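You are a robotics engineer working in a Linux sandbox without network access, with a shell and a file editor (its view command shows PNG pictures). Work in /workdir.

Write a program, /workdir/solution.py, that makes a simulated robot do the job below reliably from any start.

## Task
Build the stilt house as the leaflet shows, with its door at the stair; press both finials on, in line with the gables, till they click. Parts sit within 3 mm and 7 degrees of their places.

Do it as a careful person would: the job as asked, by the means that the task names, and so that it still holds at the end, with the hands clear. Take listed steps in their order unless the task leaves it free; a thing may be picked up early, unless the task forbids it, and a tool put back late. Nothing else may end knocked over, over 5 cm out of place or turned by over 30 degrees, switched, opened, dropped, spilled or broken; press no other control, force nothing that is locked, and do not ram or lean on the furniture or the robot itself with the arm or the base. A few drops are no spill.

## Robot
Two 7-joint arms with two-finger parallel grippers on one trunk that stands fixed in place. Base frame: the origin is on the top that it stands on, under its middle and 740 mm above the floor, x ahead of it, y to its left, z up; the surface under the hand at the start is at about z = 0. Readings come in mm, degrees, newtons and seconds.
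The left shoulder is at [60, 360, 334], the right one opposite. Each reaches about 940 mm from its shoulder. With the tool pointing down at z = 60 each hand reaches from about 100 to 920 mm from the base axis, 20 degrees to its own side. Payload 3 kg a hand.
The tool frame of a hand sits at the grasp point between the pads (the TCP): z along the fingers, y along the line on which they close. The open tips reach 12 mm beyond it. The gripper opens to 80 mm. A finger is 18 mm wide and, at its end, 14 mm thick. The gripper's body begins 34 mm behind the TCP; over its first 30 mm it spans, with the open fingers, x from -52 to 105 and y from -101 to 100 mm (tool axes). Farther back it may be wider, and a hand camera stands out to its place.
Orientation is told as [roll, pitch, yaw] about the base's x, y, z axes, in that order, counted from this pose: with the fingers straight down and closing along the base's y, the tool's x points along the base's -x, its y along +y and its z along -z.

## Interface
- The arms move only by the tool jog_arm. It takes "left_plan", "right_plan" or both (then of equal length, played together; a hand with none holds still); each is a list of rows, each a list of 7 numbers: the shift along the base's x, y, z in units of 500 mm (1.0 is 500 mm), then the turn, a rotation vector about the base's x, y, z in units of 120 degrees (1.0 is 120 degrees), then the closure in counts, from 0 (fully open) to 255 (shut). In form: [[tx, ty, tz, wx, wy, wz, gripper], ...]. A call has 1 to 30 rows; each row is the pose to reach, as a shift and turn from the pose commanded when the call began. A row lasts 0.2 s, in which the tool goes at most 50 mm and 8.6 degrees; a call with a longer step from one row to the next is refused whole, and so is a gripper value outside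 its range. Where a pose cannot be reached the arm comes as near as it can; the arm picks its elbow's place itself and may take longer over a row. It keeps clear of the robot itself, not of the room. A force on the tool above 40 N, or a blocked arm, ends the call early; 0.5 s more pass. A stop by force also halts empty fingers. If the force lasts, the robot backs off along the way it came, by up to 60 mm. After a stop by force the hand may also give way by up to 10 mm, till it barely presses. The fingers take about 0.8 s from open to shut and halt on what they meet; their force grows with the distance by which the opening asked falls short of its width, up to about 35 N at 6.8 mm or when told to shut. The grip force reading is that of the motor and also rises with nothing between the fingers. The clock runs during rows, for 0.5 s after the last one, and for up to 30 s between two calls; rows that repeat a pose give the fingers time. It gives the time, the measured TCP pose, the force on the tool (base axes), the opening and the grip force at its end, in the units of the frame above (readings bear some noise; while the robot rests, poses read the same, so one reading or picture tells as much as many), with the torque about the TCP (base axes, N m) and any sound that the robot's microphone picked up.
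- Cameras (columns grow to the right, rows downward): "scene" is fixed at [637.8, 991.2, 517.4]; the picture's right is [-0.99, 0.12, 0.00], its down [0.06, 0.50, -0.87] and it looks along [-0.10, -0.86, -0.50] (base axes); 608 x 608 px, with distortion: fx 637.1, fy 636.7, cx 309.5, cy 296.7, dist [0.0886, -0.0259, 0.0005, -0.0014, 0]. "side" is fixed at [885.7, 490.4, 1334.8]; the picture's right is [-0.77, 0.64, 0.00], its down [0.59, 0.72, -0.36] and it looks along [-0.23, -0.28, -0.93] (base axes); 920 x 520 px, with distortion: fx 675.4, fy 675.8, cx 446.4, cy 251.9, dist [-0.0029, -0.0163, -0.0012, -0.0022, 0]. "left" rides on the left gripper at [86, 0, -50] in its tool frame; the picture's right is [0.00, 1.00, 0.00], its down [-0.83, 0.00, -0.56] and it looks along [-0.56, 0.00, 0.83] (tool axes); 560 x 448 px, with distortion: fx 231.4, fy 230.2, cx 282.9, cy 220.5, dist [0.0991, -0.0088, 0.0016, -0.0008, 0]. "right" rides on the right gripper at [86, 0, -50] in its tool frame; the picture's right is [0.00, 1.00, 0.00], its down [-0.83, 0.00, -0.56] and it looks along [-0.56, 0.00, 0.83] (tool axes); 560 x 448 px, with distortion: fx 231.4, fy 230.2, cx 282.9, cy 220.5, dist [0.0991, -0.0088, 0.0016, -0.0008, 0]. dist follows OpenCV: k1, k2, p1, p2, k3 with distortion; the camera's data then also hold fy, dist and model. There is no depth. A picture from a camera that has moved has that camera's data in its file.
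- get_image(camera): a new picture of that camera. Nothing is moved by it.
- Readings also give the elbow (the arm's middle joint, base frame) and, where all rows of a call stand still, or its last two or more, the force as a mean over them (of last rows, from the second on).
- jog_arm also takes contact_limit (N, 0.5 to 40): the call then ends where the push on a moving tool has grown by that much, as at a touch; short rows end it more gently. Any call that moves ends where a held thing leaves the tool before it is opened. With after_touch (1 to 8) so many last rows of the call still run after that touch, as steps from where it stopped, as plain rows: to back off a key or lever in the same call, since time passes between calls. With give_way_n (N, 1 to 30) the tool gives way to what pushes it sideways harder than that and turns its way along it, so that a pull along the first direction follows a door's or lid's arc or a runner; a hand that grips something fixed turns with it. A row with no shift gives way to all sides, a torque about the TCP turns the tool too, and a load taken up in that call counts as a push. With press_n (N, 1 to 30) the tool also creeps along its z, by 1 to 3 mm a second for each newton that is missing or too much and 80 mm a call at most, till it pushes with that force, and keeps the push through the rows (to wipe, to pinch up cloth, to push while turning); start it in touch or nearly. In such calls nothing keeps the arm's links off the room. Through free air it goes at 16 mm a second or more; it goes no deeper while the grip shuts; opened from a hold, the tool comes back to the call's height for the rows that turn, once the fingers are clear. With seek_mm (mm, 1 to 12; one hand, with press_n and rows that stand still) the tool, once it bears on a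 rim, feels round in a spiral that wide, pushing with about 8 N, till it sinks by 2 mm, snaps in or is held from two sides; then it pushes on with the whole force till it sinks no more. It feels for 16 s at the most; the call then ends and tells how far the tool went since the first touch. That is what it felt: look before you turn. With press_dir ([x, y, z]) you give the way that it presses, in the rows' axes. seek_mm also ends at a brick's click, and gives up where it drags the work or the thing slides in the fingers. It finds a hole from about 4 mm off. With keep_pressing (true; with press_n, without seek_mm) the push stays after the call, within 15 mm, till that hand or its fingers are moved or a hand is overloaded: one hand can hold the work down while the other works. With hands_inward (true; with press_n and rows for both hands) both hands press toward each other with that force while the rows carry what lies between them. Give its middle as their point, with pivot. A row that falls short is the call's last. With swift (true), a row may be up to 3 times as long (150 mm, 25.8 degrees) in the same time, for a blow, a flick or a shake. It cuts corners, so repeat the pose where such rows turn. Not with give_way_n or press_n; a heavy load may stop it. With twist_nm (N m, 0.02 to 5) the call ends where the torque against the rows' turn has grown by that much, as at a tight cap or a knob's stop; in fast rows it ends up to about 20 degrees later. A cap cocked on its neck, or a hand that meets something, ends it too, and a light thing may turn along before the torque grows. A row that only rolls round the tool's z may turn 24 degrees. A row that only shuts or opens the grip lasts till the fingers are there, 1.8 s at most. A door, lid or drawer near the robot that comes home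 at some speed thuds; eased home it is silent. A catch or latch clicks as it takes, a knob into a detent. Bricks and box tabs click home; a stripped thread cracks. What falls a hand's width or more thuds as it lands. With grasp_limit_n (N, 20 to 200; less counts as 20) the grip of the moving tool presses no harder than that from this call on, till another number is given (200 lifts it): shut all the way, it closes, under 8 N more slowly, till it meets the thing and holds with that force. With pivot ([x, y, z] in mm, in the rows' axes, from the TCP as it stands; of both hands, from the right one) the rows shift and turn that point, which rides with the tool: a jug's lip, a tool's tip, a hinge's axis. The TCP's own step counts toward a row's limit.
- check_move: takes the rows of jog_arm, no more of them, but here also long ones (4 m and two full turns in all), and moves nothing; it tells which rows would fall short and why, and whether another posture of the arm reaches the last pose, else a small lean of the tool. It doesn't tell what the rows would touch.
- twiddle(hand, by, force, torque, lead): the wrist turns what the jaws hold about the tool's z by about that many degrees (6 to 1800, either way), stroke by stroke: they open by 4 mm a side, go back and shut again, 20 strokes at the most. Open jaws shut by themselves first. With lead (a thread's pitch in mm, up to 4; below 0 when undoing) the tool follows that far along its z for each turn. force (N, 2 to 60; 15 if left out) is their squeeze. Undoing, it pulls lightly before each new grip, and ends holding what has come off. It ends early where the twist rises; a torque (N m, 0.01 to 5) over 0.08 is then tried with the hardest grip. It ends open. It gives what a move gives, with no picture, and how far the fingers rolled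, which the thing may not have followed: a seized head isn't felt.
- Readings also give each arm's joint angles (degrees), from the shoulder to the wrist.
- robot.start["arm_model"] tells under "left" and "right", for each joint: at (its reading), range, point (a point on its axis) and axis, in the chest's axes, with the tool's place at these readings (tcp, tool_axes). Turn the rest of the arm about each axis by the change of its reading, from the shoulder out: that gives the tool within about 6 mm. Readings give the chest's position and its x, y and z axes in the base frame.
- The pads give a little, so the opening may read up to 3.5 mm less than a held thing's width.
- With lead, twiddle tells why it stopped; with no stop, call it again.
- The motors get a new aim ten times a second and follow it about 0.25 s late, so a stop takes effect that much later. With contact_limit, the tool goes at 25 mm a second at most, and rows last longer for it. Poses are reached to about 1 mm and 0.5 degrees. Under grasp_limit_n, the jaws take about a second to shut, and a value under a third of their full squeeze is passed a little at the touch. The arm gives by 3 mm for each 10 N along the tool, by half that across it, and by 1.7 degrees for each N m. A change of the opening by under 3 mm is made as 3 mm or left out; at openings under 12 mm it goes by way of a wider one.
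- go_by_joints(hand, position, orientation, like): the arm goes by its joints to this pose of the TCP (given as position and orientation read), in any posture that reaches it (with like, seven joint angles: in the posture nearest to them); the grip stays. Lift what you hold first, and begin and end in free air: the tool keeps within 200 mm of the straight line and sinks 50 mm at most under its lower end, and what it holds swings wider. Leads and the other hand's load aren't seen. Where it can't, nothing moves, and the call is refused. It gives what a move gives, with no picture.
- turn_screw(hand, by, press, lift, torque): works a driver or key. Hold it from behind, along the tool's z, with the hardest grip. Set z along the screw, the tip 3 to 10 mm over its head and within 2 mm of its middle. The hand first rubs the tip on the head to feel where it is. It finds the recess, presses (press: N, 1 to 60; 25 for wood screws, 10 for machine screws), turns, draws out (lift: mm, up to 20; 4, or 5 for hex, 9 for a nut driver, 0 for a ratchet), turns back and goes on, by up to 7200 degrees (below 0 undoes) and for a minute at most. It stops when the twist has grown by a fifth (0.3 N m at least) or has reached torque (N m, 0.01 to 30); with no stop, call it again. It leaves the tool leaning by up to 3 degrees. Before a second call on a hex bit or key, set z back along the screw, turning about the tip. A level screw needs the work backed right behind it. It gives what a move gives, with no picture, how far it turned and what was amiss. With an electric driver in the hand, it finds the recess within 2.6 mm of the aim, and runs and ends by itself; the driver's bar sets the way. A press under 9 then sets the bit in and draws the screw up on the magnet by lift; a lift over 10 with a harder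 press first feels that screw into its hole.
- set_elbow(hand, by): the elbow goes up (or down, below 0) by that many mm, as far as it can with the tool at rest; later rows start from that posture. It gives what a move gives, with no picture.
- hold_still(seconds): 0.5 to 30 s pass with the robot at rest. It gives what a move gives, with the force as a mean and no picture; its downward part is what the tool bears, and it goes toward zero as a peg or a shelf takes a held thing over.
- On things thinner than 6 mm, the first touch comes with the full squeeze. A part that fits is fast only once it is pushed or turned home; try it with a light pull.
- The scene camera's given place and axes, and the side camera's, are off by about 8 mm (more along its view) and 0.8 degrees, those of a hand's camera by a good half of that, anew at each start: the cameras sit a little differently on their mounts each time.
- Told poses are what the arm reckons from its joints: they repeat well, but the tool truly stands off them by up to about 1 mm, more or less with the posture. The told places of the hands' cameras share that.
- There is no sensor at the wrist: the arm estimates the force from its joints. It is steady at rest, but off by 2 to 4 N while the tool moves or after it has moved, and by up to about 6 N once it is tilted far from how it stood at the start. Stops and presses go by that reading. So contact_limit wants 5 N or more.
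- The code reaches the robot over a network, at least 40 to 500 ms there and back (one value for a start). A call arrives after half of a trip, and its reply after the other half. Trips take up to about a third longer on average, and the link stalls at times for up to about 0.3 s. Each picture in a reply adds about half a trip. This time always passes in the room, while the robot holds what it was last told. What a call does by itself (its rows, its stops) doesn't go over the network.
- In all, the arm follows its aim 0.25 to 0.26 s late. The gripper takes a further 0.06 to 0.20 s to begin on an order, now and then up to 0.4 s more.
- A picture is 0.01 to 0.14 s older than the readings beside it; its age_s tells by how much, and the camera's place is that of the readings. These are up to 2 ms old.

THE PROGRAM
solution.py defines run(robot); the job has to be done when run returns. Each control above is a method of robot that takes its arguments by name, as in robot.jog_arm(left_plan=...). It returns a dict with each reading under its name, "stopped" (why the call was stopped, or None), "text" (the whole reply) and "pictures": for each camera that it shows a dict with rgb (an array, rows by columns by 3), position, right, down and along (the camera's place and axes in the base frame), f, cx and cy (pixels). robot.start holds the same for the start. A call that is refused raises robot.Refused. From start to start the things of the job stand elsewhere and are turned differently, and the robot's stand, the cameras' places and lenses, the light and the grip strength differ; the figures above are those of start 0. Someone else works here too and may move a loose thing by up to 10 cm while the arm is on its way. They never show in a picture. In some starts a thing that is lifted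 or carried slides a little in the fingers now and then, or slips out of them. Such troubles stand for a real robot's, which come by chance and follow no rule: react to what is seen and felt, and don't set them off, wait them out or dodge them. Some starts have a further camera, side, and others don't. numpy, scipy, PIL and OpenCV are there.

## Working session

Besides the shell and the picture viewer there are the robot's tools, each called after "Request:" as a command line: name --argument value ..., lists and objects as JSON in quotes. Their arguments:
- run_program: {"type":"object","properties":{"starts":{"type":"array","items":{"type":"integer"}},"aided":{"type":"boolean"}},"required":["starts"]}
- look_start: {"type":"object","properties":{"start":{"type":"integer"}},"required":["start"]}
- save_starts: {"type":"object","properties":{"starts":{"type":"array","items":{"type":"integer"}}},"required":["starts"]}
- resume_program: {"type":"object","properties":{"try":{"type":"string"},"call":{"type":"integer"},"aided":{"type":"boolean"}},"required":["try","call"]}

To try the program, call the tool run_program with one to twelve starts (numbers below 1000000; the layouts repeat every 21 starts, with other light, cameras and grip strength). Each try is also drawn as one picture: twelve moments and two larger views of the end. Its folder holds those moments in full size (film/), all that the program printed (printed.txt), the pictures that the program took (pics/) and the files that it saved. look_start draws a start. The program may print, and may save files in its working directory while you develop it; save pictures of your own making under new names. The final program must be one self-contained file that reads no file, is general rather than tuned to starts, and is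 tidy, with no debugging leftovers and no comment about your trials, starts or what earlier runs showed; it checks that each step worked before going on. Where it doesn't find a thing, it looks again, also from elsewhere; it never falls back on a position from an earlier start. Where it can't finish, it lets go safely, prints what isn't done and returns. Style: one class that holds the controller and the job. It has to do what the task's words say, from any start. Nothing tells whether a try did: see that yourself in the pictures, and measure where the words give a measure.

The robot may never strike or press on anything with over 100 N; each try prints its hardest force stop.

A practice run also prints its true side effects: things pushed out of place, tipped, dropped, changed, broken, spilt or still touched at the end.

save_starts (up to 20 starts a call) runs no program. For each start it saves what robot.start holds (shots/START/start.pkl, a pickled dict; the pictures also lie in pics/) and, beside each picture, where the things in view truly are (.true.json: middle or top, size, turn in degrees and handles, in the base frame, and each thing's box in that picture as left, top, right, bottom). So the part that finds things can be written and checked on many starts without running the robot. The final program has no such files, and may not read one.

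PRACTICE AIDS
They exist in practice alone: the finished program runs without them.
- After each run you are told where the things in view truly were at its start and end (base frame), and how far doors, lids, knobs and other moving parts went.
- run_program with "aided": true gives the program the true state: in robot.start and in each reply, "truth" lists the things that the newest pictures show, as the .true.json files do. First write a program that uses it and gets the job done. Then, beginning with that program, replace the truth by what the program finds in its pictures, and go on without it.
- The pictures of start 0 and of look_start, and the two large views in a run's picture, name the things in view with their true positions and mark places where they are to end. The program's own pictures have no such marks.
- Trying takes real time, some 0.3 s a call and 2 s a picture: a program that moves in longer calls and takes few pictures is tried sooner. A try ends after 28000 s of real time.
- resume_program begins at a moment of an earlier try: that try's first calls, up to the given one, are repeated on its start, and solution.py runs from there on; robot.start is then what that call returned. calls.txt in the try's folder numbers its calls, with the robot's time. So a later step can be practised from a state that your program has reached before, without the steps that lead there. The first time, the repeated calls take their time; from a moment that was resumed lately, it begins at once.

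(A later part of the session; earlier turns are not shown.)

View /workdir/v/a.png

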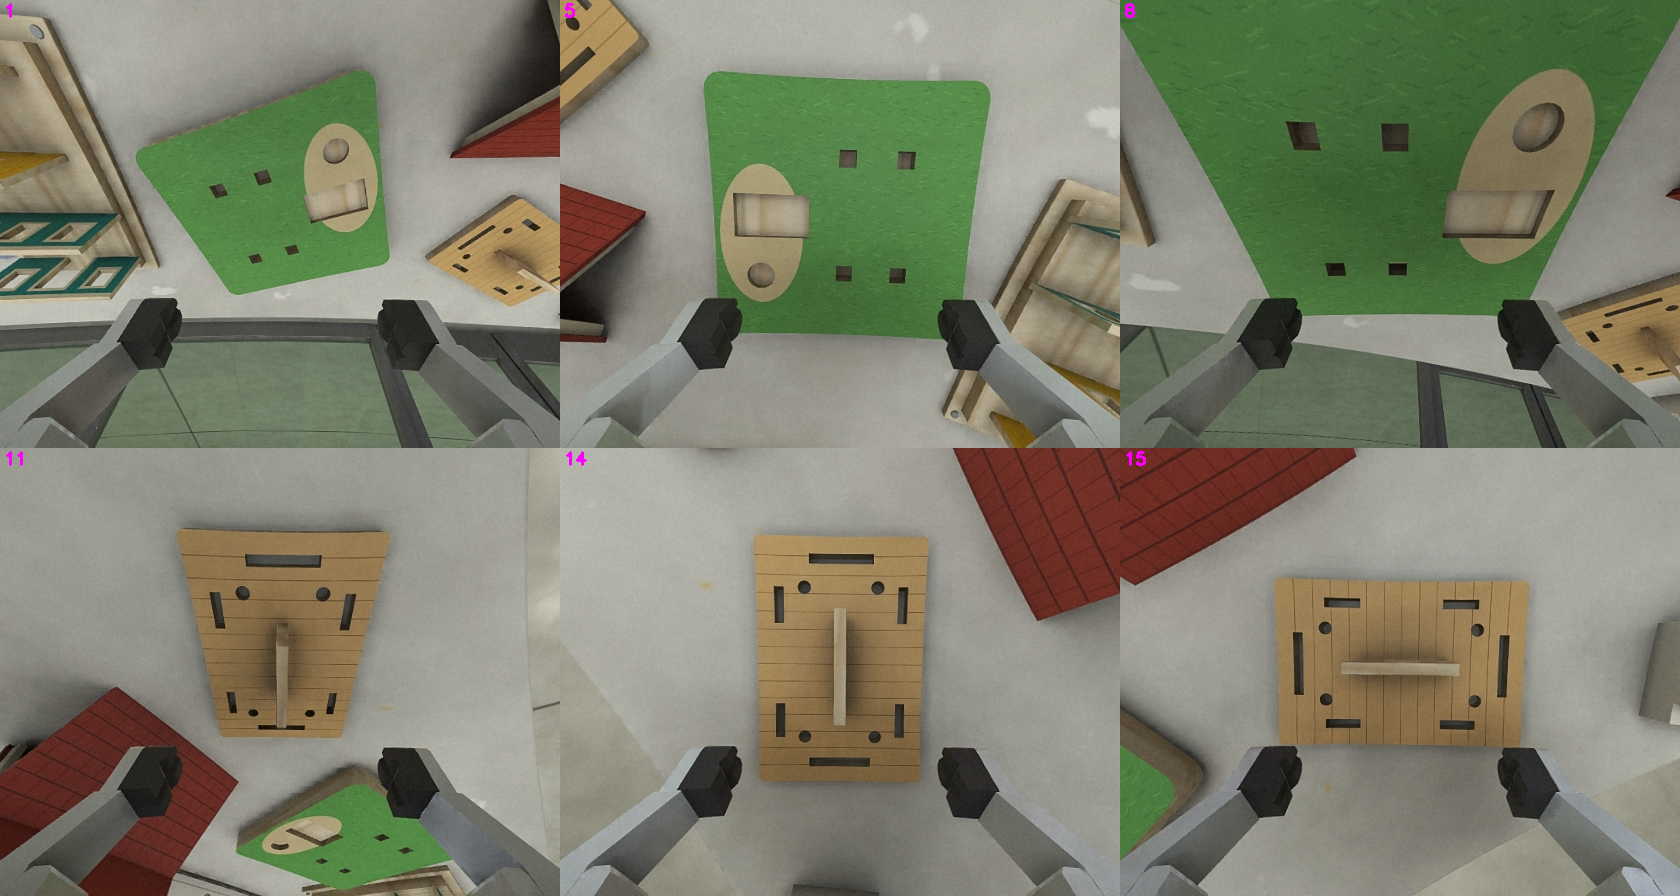

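View /workdir/v/b.png

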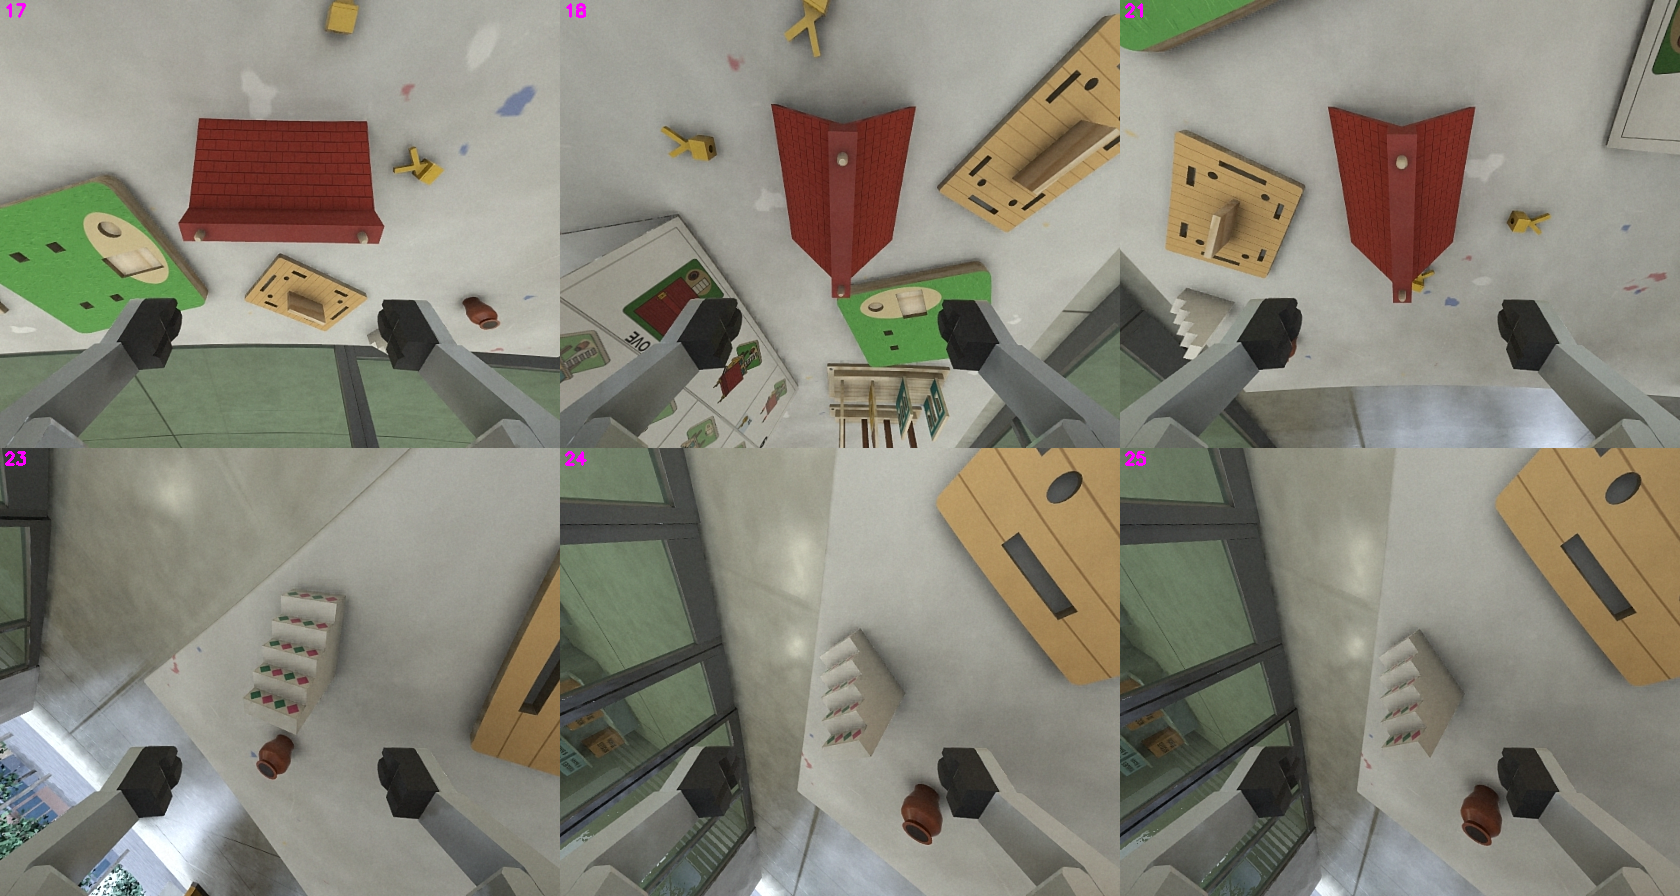

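View /workdir/v/c.png

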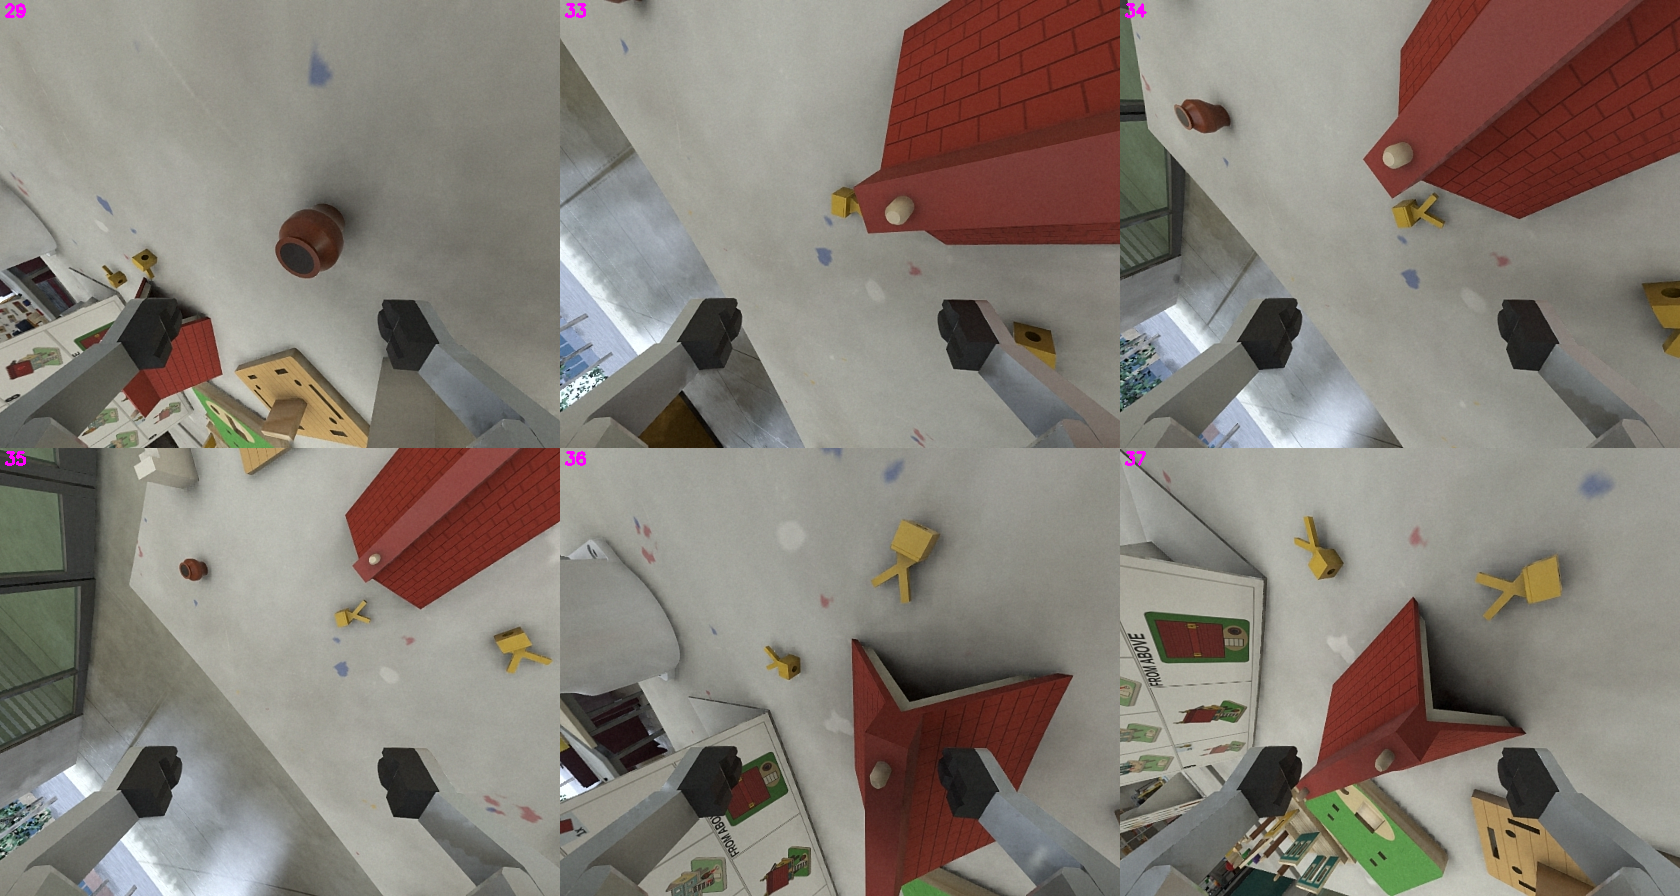

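View /workdir/v/d.png

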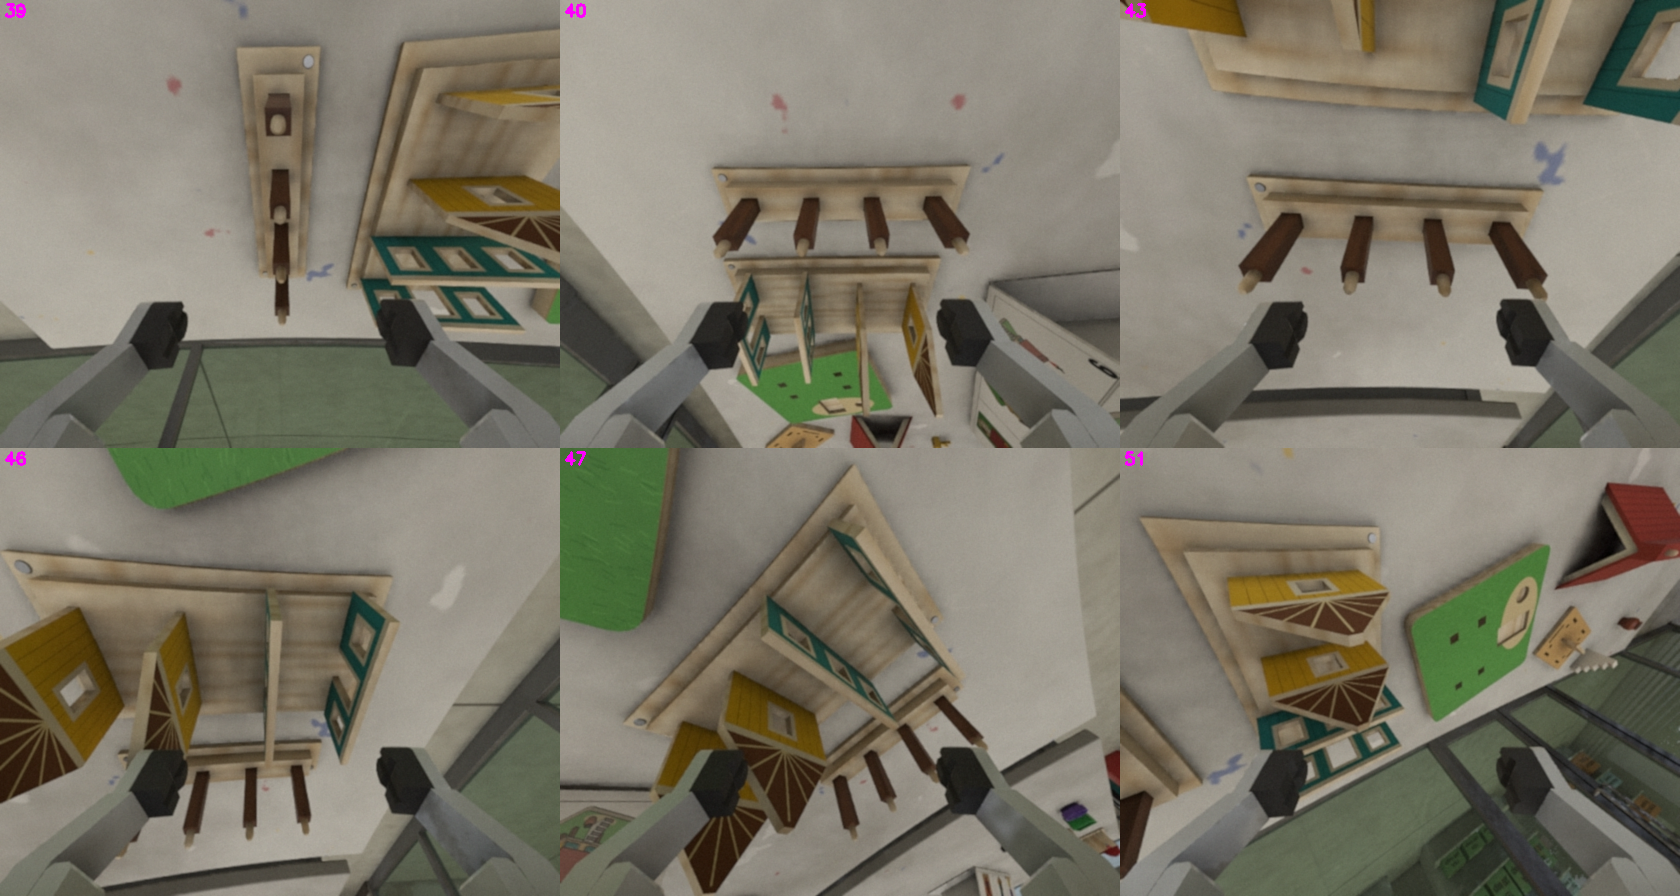

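```bash
cd /workdir; python3 - <<'E'
import sys; sys.path.insert(0,'dev')
from mos import *
ims=[pickle.load(open(f'shots/{s}/start.pkl','rb'))['pictures']['left']['rgb'][:300] for s in range(30)]
mosaic(ims,'v/a.png',5,0.6,list(range(30)))
ims=[]
for s in [15,21,25,28,31,35]:
    st=pickle.load(open(f'shots/{s}/start.pkl','rb')); p=st['pictures']['scene']
    d=np.array(st['left_position'])+[0,0,60]-p['position']; u=p['cx']+p['f']*d@p['right']/(d@p['along']); v=p['cy']+p['f']*d@p['down']/(d@p['along'])
    im=cv2.getRectSubPix(p['rgb'],(250,250),(u,max(v,125))); ims.append(im)
mosaic(ims,'v/b.png',3,2)
from scipy.spatial.transform import Rotation as Rot
for s in range(8):
    st=pickle.load(open(f'shots/{s}/start.pkl','rb'))
    for h in ('left','right'):
        p=st['pictures'][h]; R=Rot.from_euler('xyz',st[h+'_orientation'],degrees=True).as_matrix()@np.diag([-1,1,-1.])
        print(s,h,(R.T@(p['position']-st[h+'_position'])).round(1),(R.T@p['along']).round(4),(R.T@p['right']).round(4),p['f'],p['fy'],p['cx'],p['cy'],p['dist'])
E
```

```text
0 left [ 86.1   0.6 -50. ] [-0.5618 -0.0025  0.8272] [-8.0e-04  1.0e+00  2.4e-03] 231.4 230.2 282.9 220.5 [ 0.0991 -0.0088  0.0016 -0.0008  0.    ]
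0 right [ 85.1   0.9 -49.9] [-0.5625 -0.0014  0.8268] [1.0e-04 1.0e+00 1.7e-03] 231.4 230.2 282.9 220.5 [ 0.0991 -0.0088  0.0016 -0.0008  0.    ]
1 left [ 86.1   0.3 -50.2] [-5.628e-01 -5.000e-04  8.265e-01] [-7.e-04  1.e+00  2.e-04] 231.4 230.2 282.9 220.5 [ 0.0991 -0.0088  0.0016 -0.0008  0.    ]
1 right [ 84.5   1.  -49.9] [-5.626e-01 -5.000e-04  8.267e-01] [-1.e-03  1.e+00 -1.e-04] 231.4 230.2 282.9 220.5 [ 0.0991 -0.0088  0.0016 -0.0008  0.    ]
2 left [ 83.3   0.4 -45.7] [-0.5631 -0.0014  0.8264] [-1.5e-03  1.0e+00  6.0e-04] 231.4 230.2 282.9 220.5 [ 0.0991 -0.0088  0.0016 -0.0008  0.    ]
2 right [ 86.9   0.4 -50.2] [-5.632e-01 -7.000e-04  8.263e-01] [-5.e-04  1.e+00  5.e-04] 231.4 230.2 282.9 220.5 [ 0.0991 -0.0088  0.0016 -0.0008  0.    ]
3 left [ 86.3  -0.2 -50.3] [-5.616e-01 -6.000e-04  8.275e-01] [-3.e-04  1.e+00  7.e-04] 231.4 230.2 282.9 220.5 [ 0.0991 -0.0088  0.0016 -0.0008  0.    ]
3 right [ 87.3   0.6 -50.6] [-0.5628 -0.0015  0.8266] [-1.5e-03  1.0e+00  8.0e-04] 231.4 230.2 282.9 220.5 [ 0.0991 -0.0088  0.0016 -0.0008  0.    ]
4 left [ 86.7   0.  -50.2] [-5.615e-01  1.000e-04  8.275e-01] [4.e-04 1.e+00 1.e-04] 231.4 230.2 282.9 220.5 [ 0.0991 -0.0088  0.0016 -0.0008  0.    ]
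4 right [ 87.2   0.1 -50.3] [-5.619e-01 -1.000e-04  8.272e-01] [3.e-04 1.e+00 3.e-04] 231.4 230.2 282.9 220.5 [ 0.0991 -0.0088  0.0016 -0.0008  0.    ]
5 left [ 86.3  -0.3 -50.2] [-0.5636 -0.0018  0.826 ] [-1.0e-04  1.0e+00  2.1e-03] 231.4 230.2 282.9 220.5 [ 0.0991 -0.0088  0.0016 -0.0008  0.    ]
5 right [ 87.4  -0.9 -50.1] [-0.5642 -0.0026  0.8256] [-9.0e-04  1.0e+00  2.5e-03] 231.4 230.2 282.9 220.5 [ 0.0991 -0.0088  0.0016 -0.0008  0.    ]
6 left [ 86.3   0.6 -50. ] [-0.5625  0.001   0.8269] [ 2.e-04  1.e+00 -1.e-03] 231.4 230.2 282.9 220.5 [ 0.0991 -0.0088  0.0016 -0.0008  0.    ]
6 right [ 85.5   0.9 -50.1] [-0.5618  0.0014  0.8273] [ 1.0e-04  1.0e+00 -1.6e-03] 231.4 230.2 282.9 220.5 [ 0.0991 -0.0088  0.0016 -0.0008  0.    ]
7 left [ 86.4   0.6 -50.4] [-5.618e-01  2.000e-04  8.273e-01] [-5.e-04  1.e+00 -6.e-04] 231.4 230.2 282.9 220.5 [ 0.0991 -0.0088  0.0016 -0.0008  0.    ]
7 right [ 85.8   1.6 -50.1] [-0.5609  0.0011  0.8278] [-1.0e-04  1.0e+00 -1.4e-03] 231.4 230.2 282.9 220.5 [ 0.0991 -0.0088  0.0016 -0.0008  0.    ]
```

View /workdir/v/a.png

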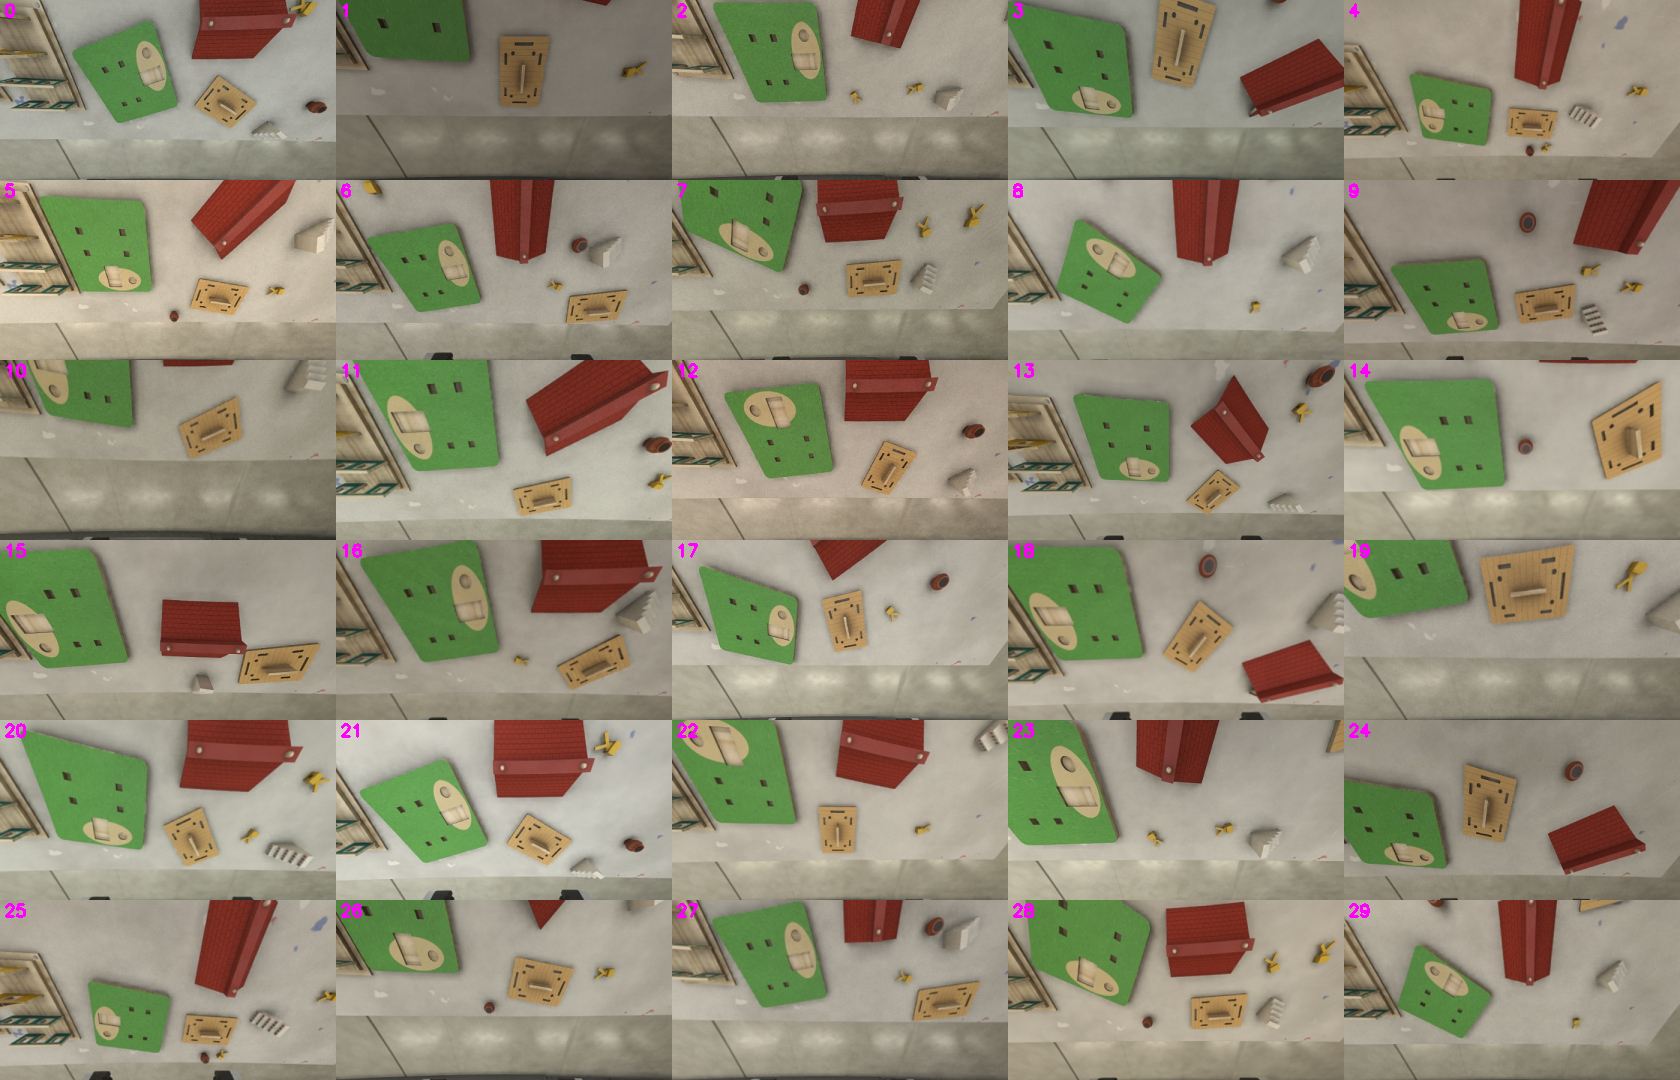

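View /workdir/v/b.png

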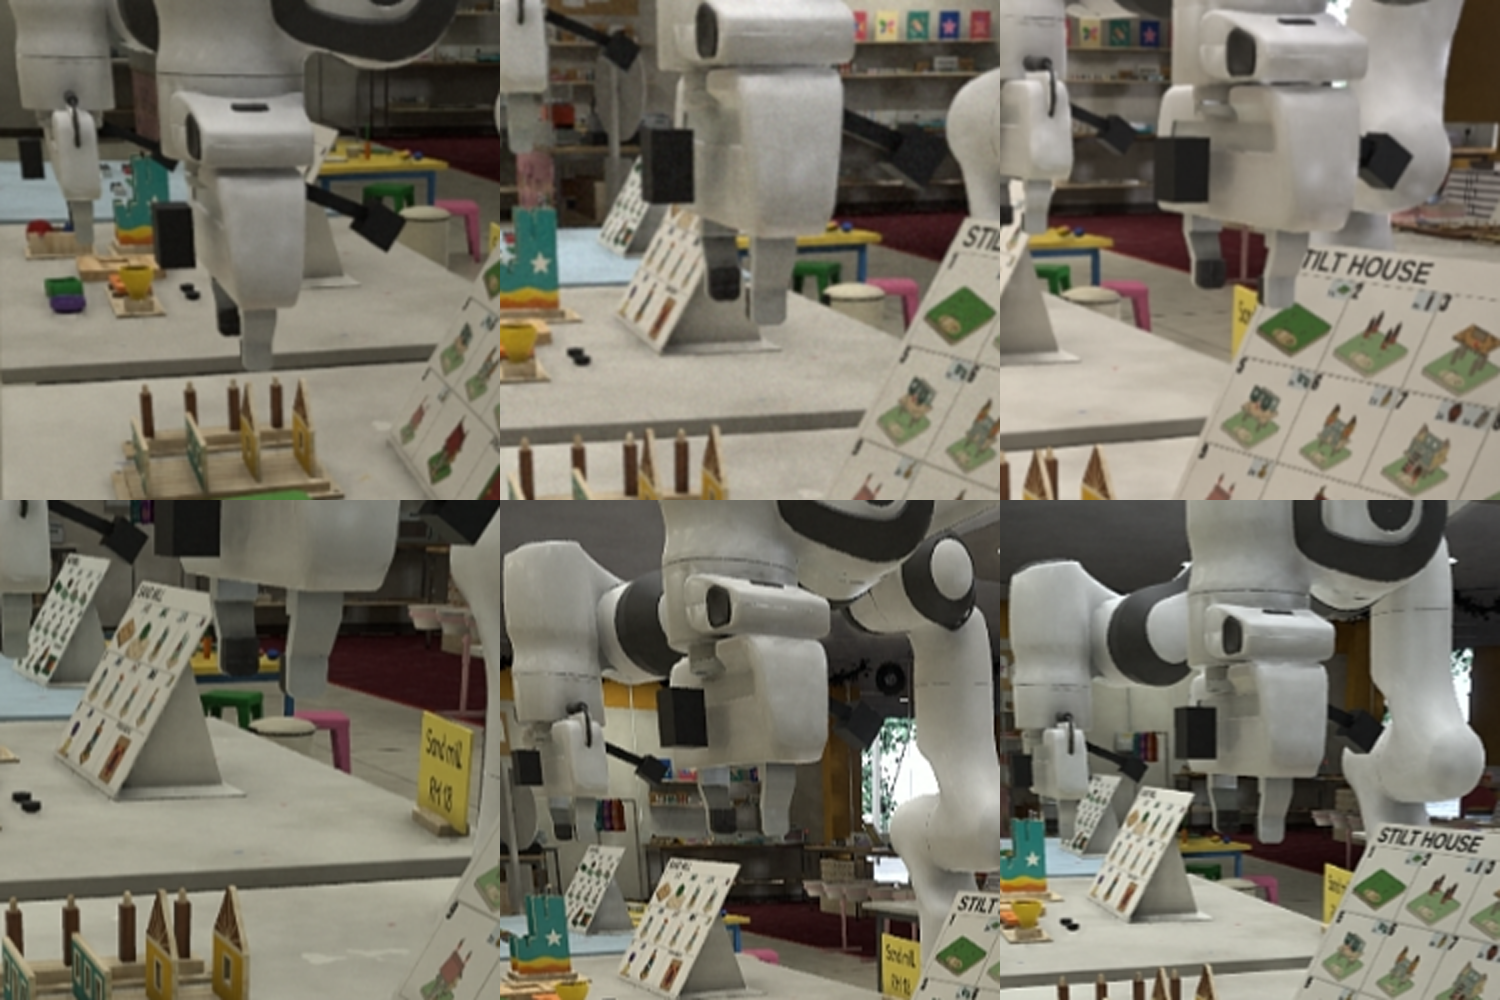

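```bash
cd /workdir; cat > dev/geo.py <<'E'
import numpy as np, cv2, glob, pickle
from scipy.spatial.transform import Rotation as Rot
from mos import mosaic, load
def pose(p=(0,0,0),r=(0,0,0)):
    T=np.eye(4); T[:3,:3]=Rot.from_euler('xyz',r,degrees=True).as_matrix(); T[:3,3]=p; return T
def delta(v):
    T=np.eye(4); T[:3,:3]=Rot.from_rotvec(v[3:6],degrees=True).as_matrix(); T[:3,3]=v[:3]; return T
def tf(T,P): return P@T[:3,:3].T+T[:3,3]
def camT(p):
    M=np.array([p['right'],p['down'],p['along']]).T; u,_,v=np.linalg.svd(M)
    T=np.eye(4); T[:3,:3]=u@v; T[:3,3]=p['position']; return T
def proj(p,Pc):
    x=Pc[...,0]/Pc[...,2]; y=Pc[...,1]/Pc[...,2]; k1,k2,p1,p2,k3=p['dist']; r=x*x+y*y
    g=1+r*(k1+r*(k2+r*k3))
    return np.stack([p['f']*(x*g+2*p1*x*y+p2*(r+2*x*x))+p['cx'],p['fy']*(y*g+p1*(r+2*y*y)+2*p2*x*y)+p['cy']],-1)
def ortho(p,Tc,T,xr,yr,s=4,grid=10):
    xs=np.arange(xr[0],xr[1],1/s); ys=np.arange(yr[1],yr[0],-1/s)
    X,Y=np.meshgrid(xs,ys); P=np.stack([X,Y,0*X],-1)
    uv=proj(p,tf(np.linalg.inv(Tc)@T,P)).astype(np.float32)
    im=cv2.remap(p['rgb'],uv[...,0],uv[...,1],cv2.INTER_CUBIC)
    if grid:
        for x in range(int(np.ceil(xr[0]/grid)*grid),xr[1],grid):
            for y in range(int(np.ceil(yr[0]/grid)*grid),yr[1],grid):
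                c=(int((x-xr[0])*s),int((yr[1]-y)*s)); cv2.circle(im,c,1 if (x%50 or y%50) else 3,(0,0,255) if x and y else (255,0,255),-1)
    return im
def snaps(d): return [None]+[load(f) for f in sorted(glob.glob(d+'/snap_*.pkl'))]
E
cd dev; python3 - <<'E'
from geo import *
S=snaps('../runs/005_start0')
B=pose((557,97,18),(0,0,-162)); F=pose((618,347,8),(0,0,59))
mosaic([ortho(S[5],camT(S[5]),B,(-100,100),(-100,100)),ortho(S[14],camT(S[14]),F,(-80,80),(-80,80),5)],'../v/a.png',2)
E
```

```text
(no output)
```

View /workdir/v/a.png

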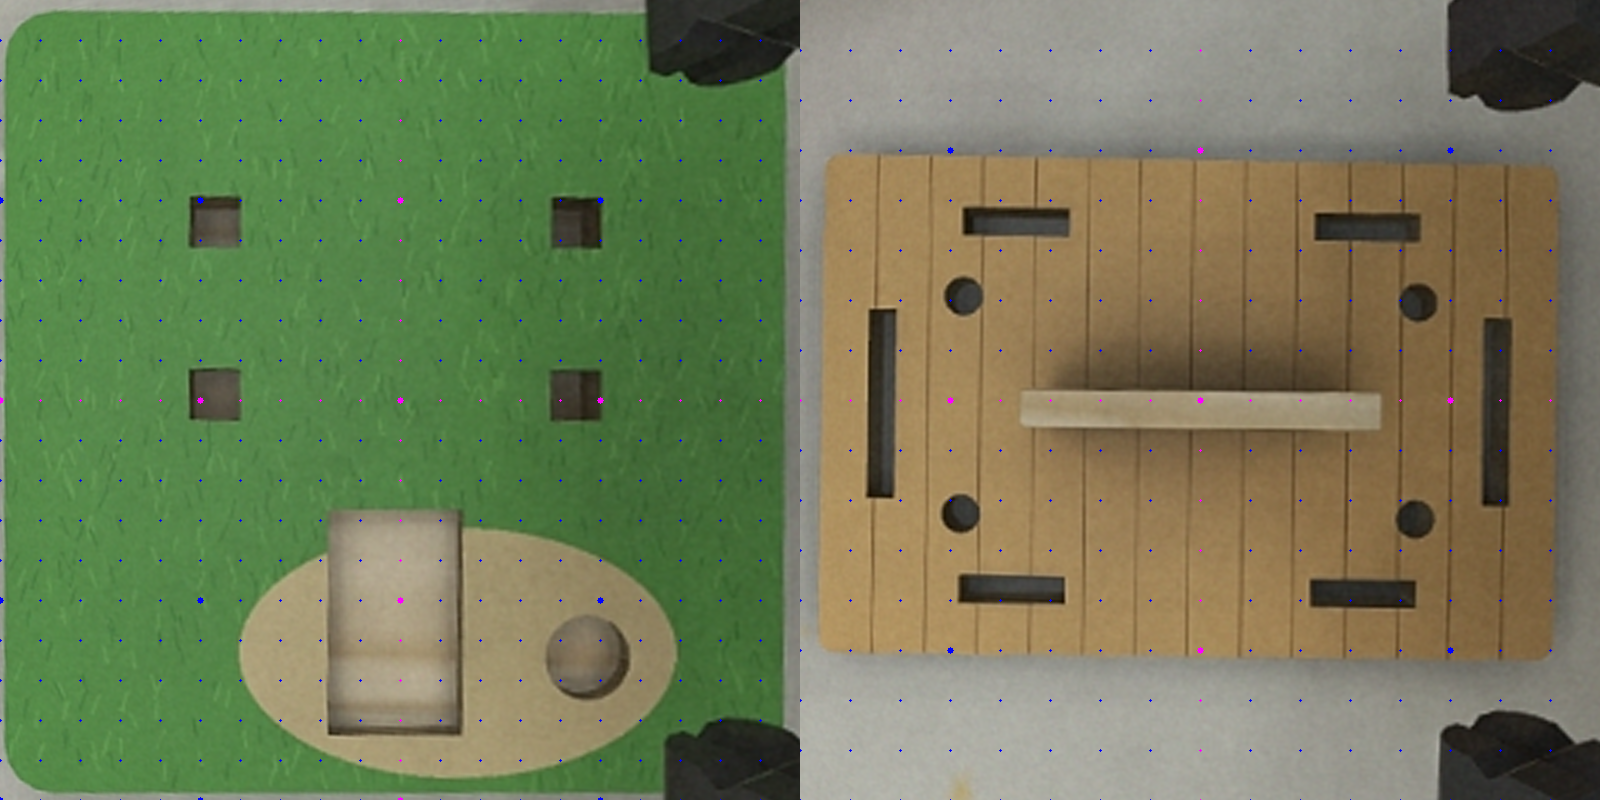

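```bash
cd /workdir; cat > dev/meas.py <<'E'
"""offline parametric edge fitting"""
from geo import *
from scipy.spatial import ConvexHull
def ring(cx,cy,a,b=None,n=32):
    t=np.arange(n)*2*np.pi/n; return np.stack([cx+a*np.cos(t),cy+(b or a)*np.sin(t)],1)
def rect(cx,cy,w,h): return np.array([[-w,-h],[w,-h],[w,h],[-w,h]])/2+[cx,cy]
def rrect(w,h,r,n=4):
    out=[]
    for k,(sx,sy) in enumerate([(1,1),(-1,1),(-1,-1),(1,-1)]):
        t=(k+np.linspace(0,1,n))*np.pi/2
        out.append(np.stack([sx*(w/2-r)+r*np.cos(t),sy*(h/2-r)+r*np.sin(t)],1))
    return np.vstack(out)
def lift(P,c,axis): return np.insert(np.asarray(P,float),axis,c,axis=1)
def prism(P,lo,hi,axis=2): return np.vstack([lift(P,lo,axis),lift(P,hi,axis)])
def lathe(prof,cx=0,cy=0,n=20): return np.vstack([lift(ring(cx,cy,r,n=n),z,2) for r,z in prof])
def hull(V):
    H=ConvexHull(V); E=[]
    for i,s in enumerate(H.simplices):
        for k,j in enumerate(H.neighbors[i]):
            if j>i and H.equations[i,:3]@H.equations[j,:3]<0.9999: E.append((*np.delete(s,k),i,j))
    E=np.array(E); return np.unique(H.equations.round(5),axis=0),E[:,:2],H.equations[E[:,2],:3],H.equations[E[:,3],:3]
class Model:
    """fn(params)-> (list of vertex arrays, list of (loop3d, normal))"""
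    def __init__(s,fn,P,T): s.fn=fn; s.P=dict(P); s.T=T; s.topo()
    def verts(s,P):
        so,lo=s.fn(type('P',(),P)); return np.vstack(list(so)+[l for l,_ in lo])
    def topo(s):
        so,lo=s.fn(type('P',(),s.P)); o=0; s.planes=[]; E=[];A=[];B=[]
        for V in so:
            pl,e,a,b=hull(V); s.planes.append(pl); E.append(e+o); A.append(a); B.append(b); o+=len(V)
        for L,n in lo:
            i=np.arange(len(L)); e=np.stack([i,np.roll(i,-1)],1)
            if len(L)==2: e=e[:1]
            E.append(e+o); A.append(np.tile(n,(len(e),1))); B.append(np.tile(n,(len(e),1))); o+=len(L)
        s.E=np.vstack(E); s.A=np.vstack(A); s.B=np.vstack(B); s.V=s.verts(s.P)
def hidden(planes,c,X):
    h=np.zeros(len(X),bool)
    for pl in planes:
        a=pl[:,:3]@c+pl[:,3]+0.15; b=X@pl[:,:3].T+pl[:,3]+0.15
        with np.errstate(all='ignore'): t=a/(a-b)
        t0=np.where((a>0)&(b<=0),t,0).max(1); t1=np.where((a<=0)&(b>0),t,1).min(1)
        h|=(t0<t1)&~((a>0)&(b>0)).any(1)
    return h
FM=np.zeros((448,560),np.uint8)
cv2.fillPoly(FM,[np.array([[0,400],[125,292],[192,292],[192,370],[90,448],[0,448]]),np.array([[560,400],[430,292],[370,292],[370,370],[470,448],[560,448]])],1)
def samples(m,p,Tc,others=(),sp=2.0,mask=True):
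    Tm=np.linalg.inv(Tc)@m.T; c=np.linalg.inv(Tm)[:3,3]
    a=m.V[m.E[:,0]]; b=m.V[m.E[:,1]]; d=c-(a+b)/2; d/=np.linalg.norm(d,axis=1)[:,None]
    fa=(d*m.A).sum(1); fb=(d*m.B).sum(1); dot=(m.A*m.B).sum(1)
    use=((fa>0)!=(fb>0))|((fa>0.05)&(fb>0.05)&((dot<0.8)|(dot>0.99999)))
    ei=[];ts=[]
    ua=proj(p,tf(Tm,a)); ub=proj(p,tf(Tm,b)); L=np.linalg.norm(ua-ub,axis=1)
    for i in np.nonzero(use&(tf(Tm,a)[:,2]>10)&(tf(Tm,b)[:,2]>10)&(L<900))[0]:
        n=int(L[i]/sp)
        t=(np.arange(n)+.5)/n if n>0 else np.array([.5])
        if L[i]>8: t=t[(t*L[i]>1.5)&((1-t)*L[i]>1.5)]
        ei+=[i]*len(t); ts+=list(t)
    ei=np.array(ei,int); ts=np.array(ts)
    X=a[ei]+(b-a)[ei]*ts[:,None]; ok=~hidden(m.planes,c,X)
    for o in others:
        if o is not m:
            To=np.linalg.inv(o.T)@m.T; ok&=~hidden(o.planes,tf(To,c),tf(To,X))
    uv=proj(p,tf(Tm,X)); t=proj(p,tf(Tm,X+0.001*(b-a)[ei]))-uv; t/=np.linalg.norm(t,axis=1)[:,None]+1e-12
    H,W=p['rgb'].shape[:2]
    ok&=(uv[:,0]>4)&(uv[:,0]<W-5)&(uv[:,1]>4)&(uv[:,1]<H-5)
    if mask and W==560: ok[ok]&=FM[uv[ok,1].astype(int),uv[ok,0].astype(int)]==0
    return ei[ok],ts[ok],uv[ok],np.stack([-t[ok,1],t[ok,0]],1)
def search(p,uv,n,R):
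    if 'F' not in p: p['F']=cv2.GaussianBlur(p['rgb'].astype(np.float32),(0,0),0.5)
    s=np.arange(-R-1,R+1.01,0.5); t=np.stack([n[:,1],-n[:,0]],1); pr=0
    for k in(-1,0,1):
        q=(uv[:,None]+n[:,None]*s[None,:,None]+k*t[:,None]).astype(np.float32)
        pr=pr+cv2.remap(p['F'],q[...,0],q[...,1],cv2.INTER_CUBIC)/3
    g=np.linalg.norm(pr[:,2:]-pr[:,:-2],axis=2); s=s[1:-1]
    pk=(g[:,1:-1]>=g[:,2:])&(g[:,1:-1]>g[:,:-2]); sc=np.where(pk,g[:,1:-1]*np.exp(-0.5*(s[1:-1]/(R*0.6))**2),0)
    j=sc.argmax(1)+1; i=np.arange(len(j)); l,c,r=g[i,j-1],g[i,j],g[i,j+1]
    off=s[j]+0.25*(l-r)/np.minimum(l-2*c+r,-1e-6)
    return np.where(sc.max(1)>0,off,0),np.where(sc.max(1)>0,c,0)
def fit(models,views,eye,free,freeT,freeEye,Rs=(8,6,4,3,2,2,1.5,1.5),perview=0.3,verbose=True,mask=True):
    """free: list of (model,name); freeT: list of (model, dof list)"""
    for p in views: p.setdefault('dv',np.zeros(6))
    cam=lambda p,e,dv: camT(p)@e@delta(dv)
    for R in Rs:
        n0=len(free)+sum(len(d) for _,d in freeT); N=n0+6+6*len(views); H=np.zeros((N,N)); G=np.zeros(N); allr=[]
        dV={}
        for k,(m,nm) in enumerate(free):
            P=dict(m.P); P[nm]+=0.01; dV[k]=(m.verts(P)-m.V)
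        for vi,p in enumerate(views):
            Tc=cam(p,eye,p['dv']); Ti=np.linalg.inv(Tc)
            for m in models:
                ei,ts,uv,n=samples(m,p,Tc,models,mask=mask)
                if len(ei)<3: continue
                off,st=search(p,uv,n,R); pt=lambda V: V[m.E[ei,0]]*(1-ts[:,None])+V[m.E[ei,1]]*ts[:,None]
                X=pt(m.V); f=lambda T,X: ((proj(p,tf(T,X))-uv)*n).sum(1)/0.01
                J=np.zeros((len(ei),N))
                for k,(mm,nm) in enumerate(free):
                    if mm is m: J[:,k]=f(Ti@m.T,X+pt(dV[k]))
                k=len(free)
                for mm,dofs in freeT:
                    for d in dofs:
                        if mm is m: J[:,k]=f(Ti@m.T@delta(np.eye(6)[d]*0.01),X)
                        k+=1
                for d in range(6):
                    j=f(delta(-np.eye(6)[d]*0.01)@Ti@m.T,X); J[:,n0+6+6*vi+d]=j
                    if freeEye: J[:,n0+d]=j
                w=np.clip((st-3)/15,0,1)/(1+(off/(0.3*R))**2)**2/0.6**2
                H+=J.T@(J*w[:,None]); G+=J.T@(w*off); allr+=list(np.abs(off[st>10]))
            pw=1/np.array([perview]*3+[perview/6]*3)**2; sl=slice(n0+6+6*vi,n0+12+6*vi)
            H[sl,sl]+=np.diag(pw); G[sl]-=pw*p['dv']
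        H+=np.eye(N)*0.3
        x=np.linalg.solve(H,G); sd=np.sqrt(np.diag(np.linalg.inv(H)))
        for k,(m,nm) in enumerate(free): m.P[nm]+=x[k]
        k=len(free)
        for m,dofs in freeT:
            v=np.zeros(6); v[list(dofs)]=x[k:k+len(dofs)]; k+=len(dofs); m.T=m.T@delta(v)
        if freeEye: eye=eye@delta(x[n0:n0+6])
        for vi,p in enumerate(views): p['dv']=p['dv']+x[n0+6+6*vi:n0+12+6*vi]
        for m in models: m.topo()
    if verbose:
        print('median resid',np.median(allr).round(3),len(allr))
        print(', '.join(f'{nm}={m.P[nm]:.2f}({sd[k]:.2f})' for k,(m,nm) in enumerate(free)))
        for m,_ in freeT: print('T',m.T[:3,3].round(2),Rot.from_matrix(m.T[:3,:3]).as_euler('xyz',degrees=True).round(2))
        print('eye',eye[:3,3].round(2),Rot.from_matrix(eye[:3,:3]).as_rotvec(degrees=True).round(3),'dv rms',np.sqrt(np.mean([p['dv']**2 for p in views],0)).round(2))
    return eye
def draw(models,p,eye,size=500,pad=15,mask=True,dots=True):
    Tc=camT(p)@eye@delta(p.get('dv',np.zeros(6)))
    uv=np.vstack([samples(m,p,Tc,models,sp=2,mask=mask)[2] for m in models])
    if len(uv)==0: return cv2.resize(p['rgb'],(size,size))
    c=(uv.min(0)+uv.max(0))/2; s=size/((uv.max(0)-uv.min(0)).max()+2*pad)
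    M=np.array([[s,0,size/2-s*c[0]],[0,s,size/2-s*c[1]]]); im=cv2.warpAffine(p['rgb'],M,(size,size),flags=cv2.INTER_CUBIC)
    im=(255*(im/255)**0.75).astype(np.uint8)
    if dots:
        for u in uv@M[:,:2].T+M[:,2]: cv2.circle(im,(int(round(u[0])),int(round(u[1]))),1,(0,0,255),-1)
    return im
UP=np.array([0,0,1.])
def board(P):
    L=[rect(sx*P.hx,P.cy+sy*P.hy,P.hw,P.hw) for sx in(-1,1) for sy in(-1,1)]+[rect(P.sx,P.sy,P.sw,P.sl),ring(P.jx,P.jy,P.jr)]
    e=ring(P.ex,P.ey,P.ea,P.eb,64); segs=[e[[i,(i+1)%64]] for i in range(64) if not(abs(e[i,0])<20 and e[i,1]>-50)]
    return [prism(rrect(P.w,P.w,P.r),0,18)],[(lift(l,18,2),UP) for l in L+segs[:0]]+[(lift(e,18,2),UP)]
PB=dict(w=190,r=12,hx=44,hy=21,cy=22,hw=12.5,sx=0,sy=-54.5,sw=32.5,sl=54.5,jx=47,jy=-62,jr=10,ex=15,ey=-62,ea=53,eb=30)
def floor(P):
    L=[ring(sx*P.hx,sy*P.hy,P.hr,n=16) for sx in(-1,1) for sy in(-1,1)]+[rect(sx*P.wx,sy*P.wy,P.wl,P.ww) for sx in(-1,1) for sy in(-1,1)]+[rect(sx*P.gx,0,P.gw,P.gl) for sx in(-1,1)]
    return [prism(rrect(P.l,P.w,P.r),0,P.t),prism(rect(0,0,P.kl,P.kw),P.t,P.kh)],[(lift(l,P.t,2),UP) for l in L]
PF=dict(l=142,w=96,r=3,t=8,hx=44,hy=21,hr=3.6,wx=34,wy=35.5,wl=20.5,ww=5.5,gx=59.5,gw=5.5,gl=36.5,kl=56,kw=6,kh=36)
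E
cd dev; time python3 - <<'E'
from meas import *
S=snaps('../runs/005_start0')
B=Model(board,PB,pose((557,97,0),(0,0,-162))); F=Model(floor,PF,pose((618,347,0),(0,0,59)))
eye=fit([B],S[1:11],np.eye(4),[],[(B,(0,1,5))],True,Rs=(14,12,10,8,6,4,3),perview=0.01)
eye=fit([B],S[1:11],eye,[(B,k) for k in PB if k!='w'],[(B,(0,1,2,5))],True,Rs=(4,3,2,2,1.5,1.5))
for p in S[1:11]: print(p['dv'].round(2))
eye=fit([F],S[11:17],eye,[],[(F,(0,1,5))],False,Rs=(4,3,2))
eye=fit([F],S[11:17],eye,[(F,k) for k in PF],[(F,(0,1,5))],False,Rs=(4,3,3,2,2,1.5,1.5))
pickle.dump(eye,open('eye005L.pkl','wb'))
mosaic([draw([B],S[i],eye) for i in(1,5,8)]+[draw([F],S[i],eye) for i in(11,12,16)],'../v/a.png')
E
```

```text
median resid 0.388 7712

T [556.39  95.85   0.  ] [   0.      0.   -161.37]
eye [0.51 0.71 5.08] [-0.434  0.209 -0.658] dv rms [0.01 0.01 0.01 0.   0.   0.  ]
median resid 0.078 7711
r=11.53(0.12), hx=43.97(0.02), hy=20.99(0.02), cy=22.96(0.03), hw=12.39(0.03), sx=-0.01(0.03), sy=-53.55(0.03), sw=32.96(0.03), sl=54.87(0.04), jx=46.97(0.03), jy=-62.01(0.03), jr=10.39(0.02), ex=15.32(0.02), ey=-60.86(0.02), ea=53.32(0.02), eb=30.51(0.02)
T [ 5.5641e+02  9.6320e+01 -2.7000e-01] [   0.      0.   -161.77]
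eye [1.09 0.93 5.46] [-0.342  0.039 -0.342] dv rms [0.16 0.11 0.17 0.05 0.04 0.04]
[ 0.05  0.1  -0.09 -0.05  0.04  0.05]
[-0.16  0.16 -0.3  -0.07  0.02 -0.02]
[ 0.14 -0.19  0.27  0.05  0.01  0.  ]
[-0.15  0.1   0.01  0.   -0.05 -0.04]
[-0.06  0.02 -0.13  0.04 -0.04 -0.01]
[0.31 0.03 0.01 0.03 0.04 0.02]
[ 0.12 -0.1   0.22 -0.02  0.02  0.02]
[-0.11 -0.15 -0.11 -0.09  0.01  0.03]
[-0.24  0.05 -0.08  0.05  0.03  0.02]
[ 0.09 -0.03  0.19  0.05 -0.07 -0.08]
median resid 0.135 5114

T [618.23 346.84   0.  ] [ 0.    0.   58.55]
eye [1.09 0.93 5.46] [-0.342  0.039 -0.342] dv rms [0.09 0.14 0.32 0.04 0.03 0.02]
median resid 0.089 5097
l=141.55(0.16), w=95.75(0.11), r=3.00(0.12), t=8.25(0.12), hx=43.84(0.05), hy=20.92(0.04), hr=3.71(0.02), wx=33.88(0.05), wy=35.38(0.04), wl=20.39(0.08), ww=5.37(0.03), gx=59.29(0.07), gw=5.36(0.03), gl=36.36(0.10), kl=55.52(0.11), kw=5.69(0.03), kh=35.85(0.11)
T [618.25 346.89   0.  ] [ 0.    0.   58.55]
eye [1.09 0.93 5.46] [-0.342  0.039 -0.342] dv rms [0.1  0.18 0.23 0.04 0.03 0.02]
real	0m2.557s
user	0m4.076s
sys	0m0.145s
```

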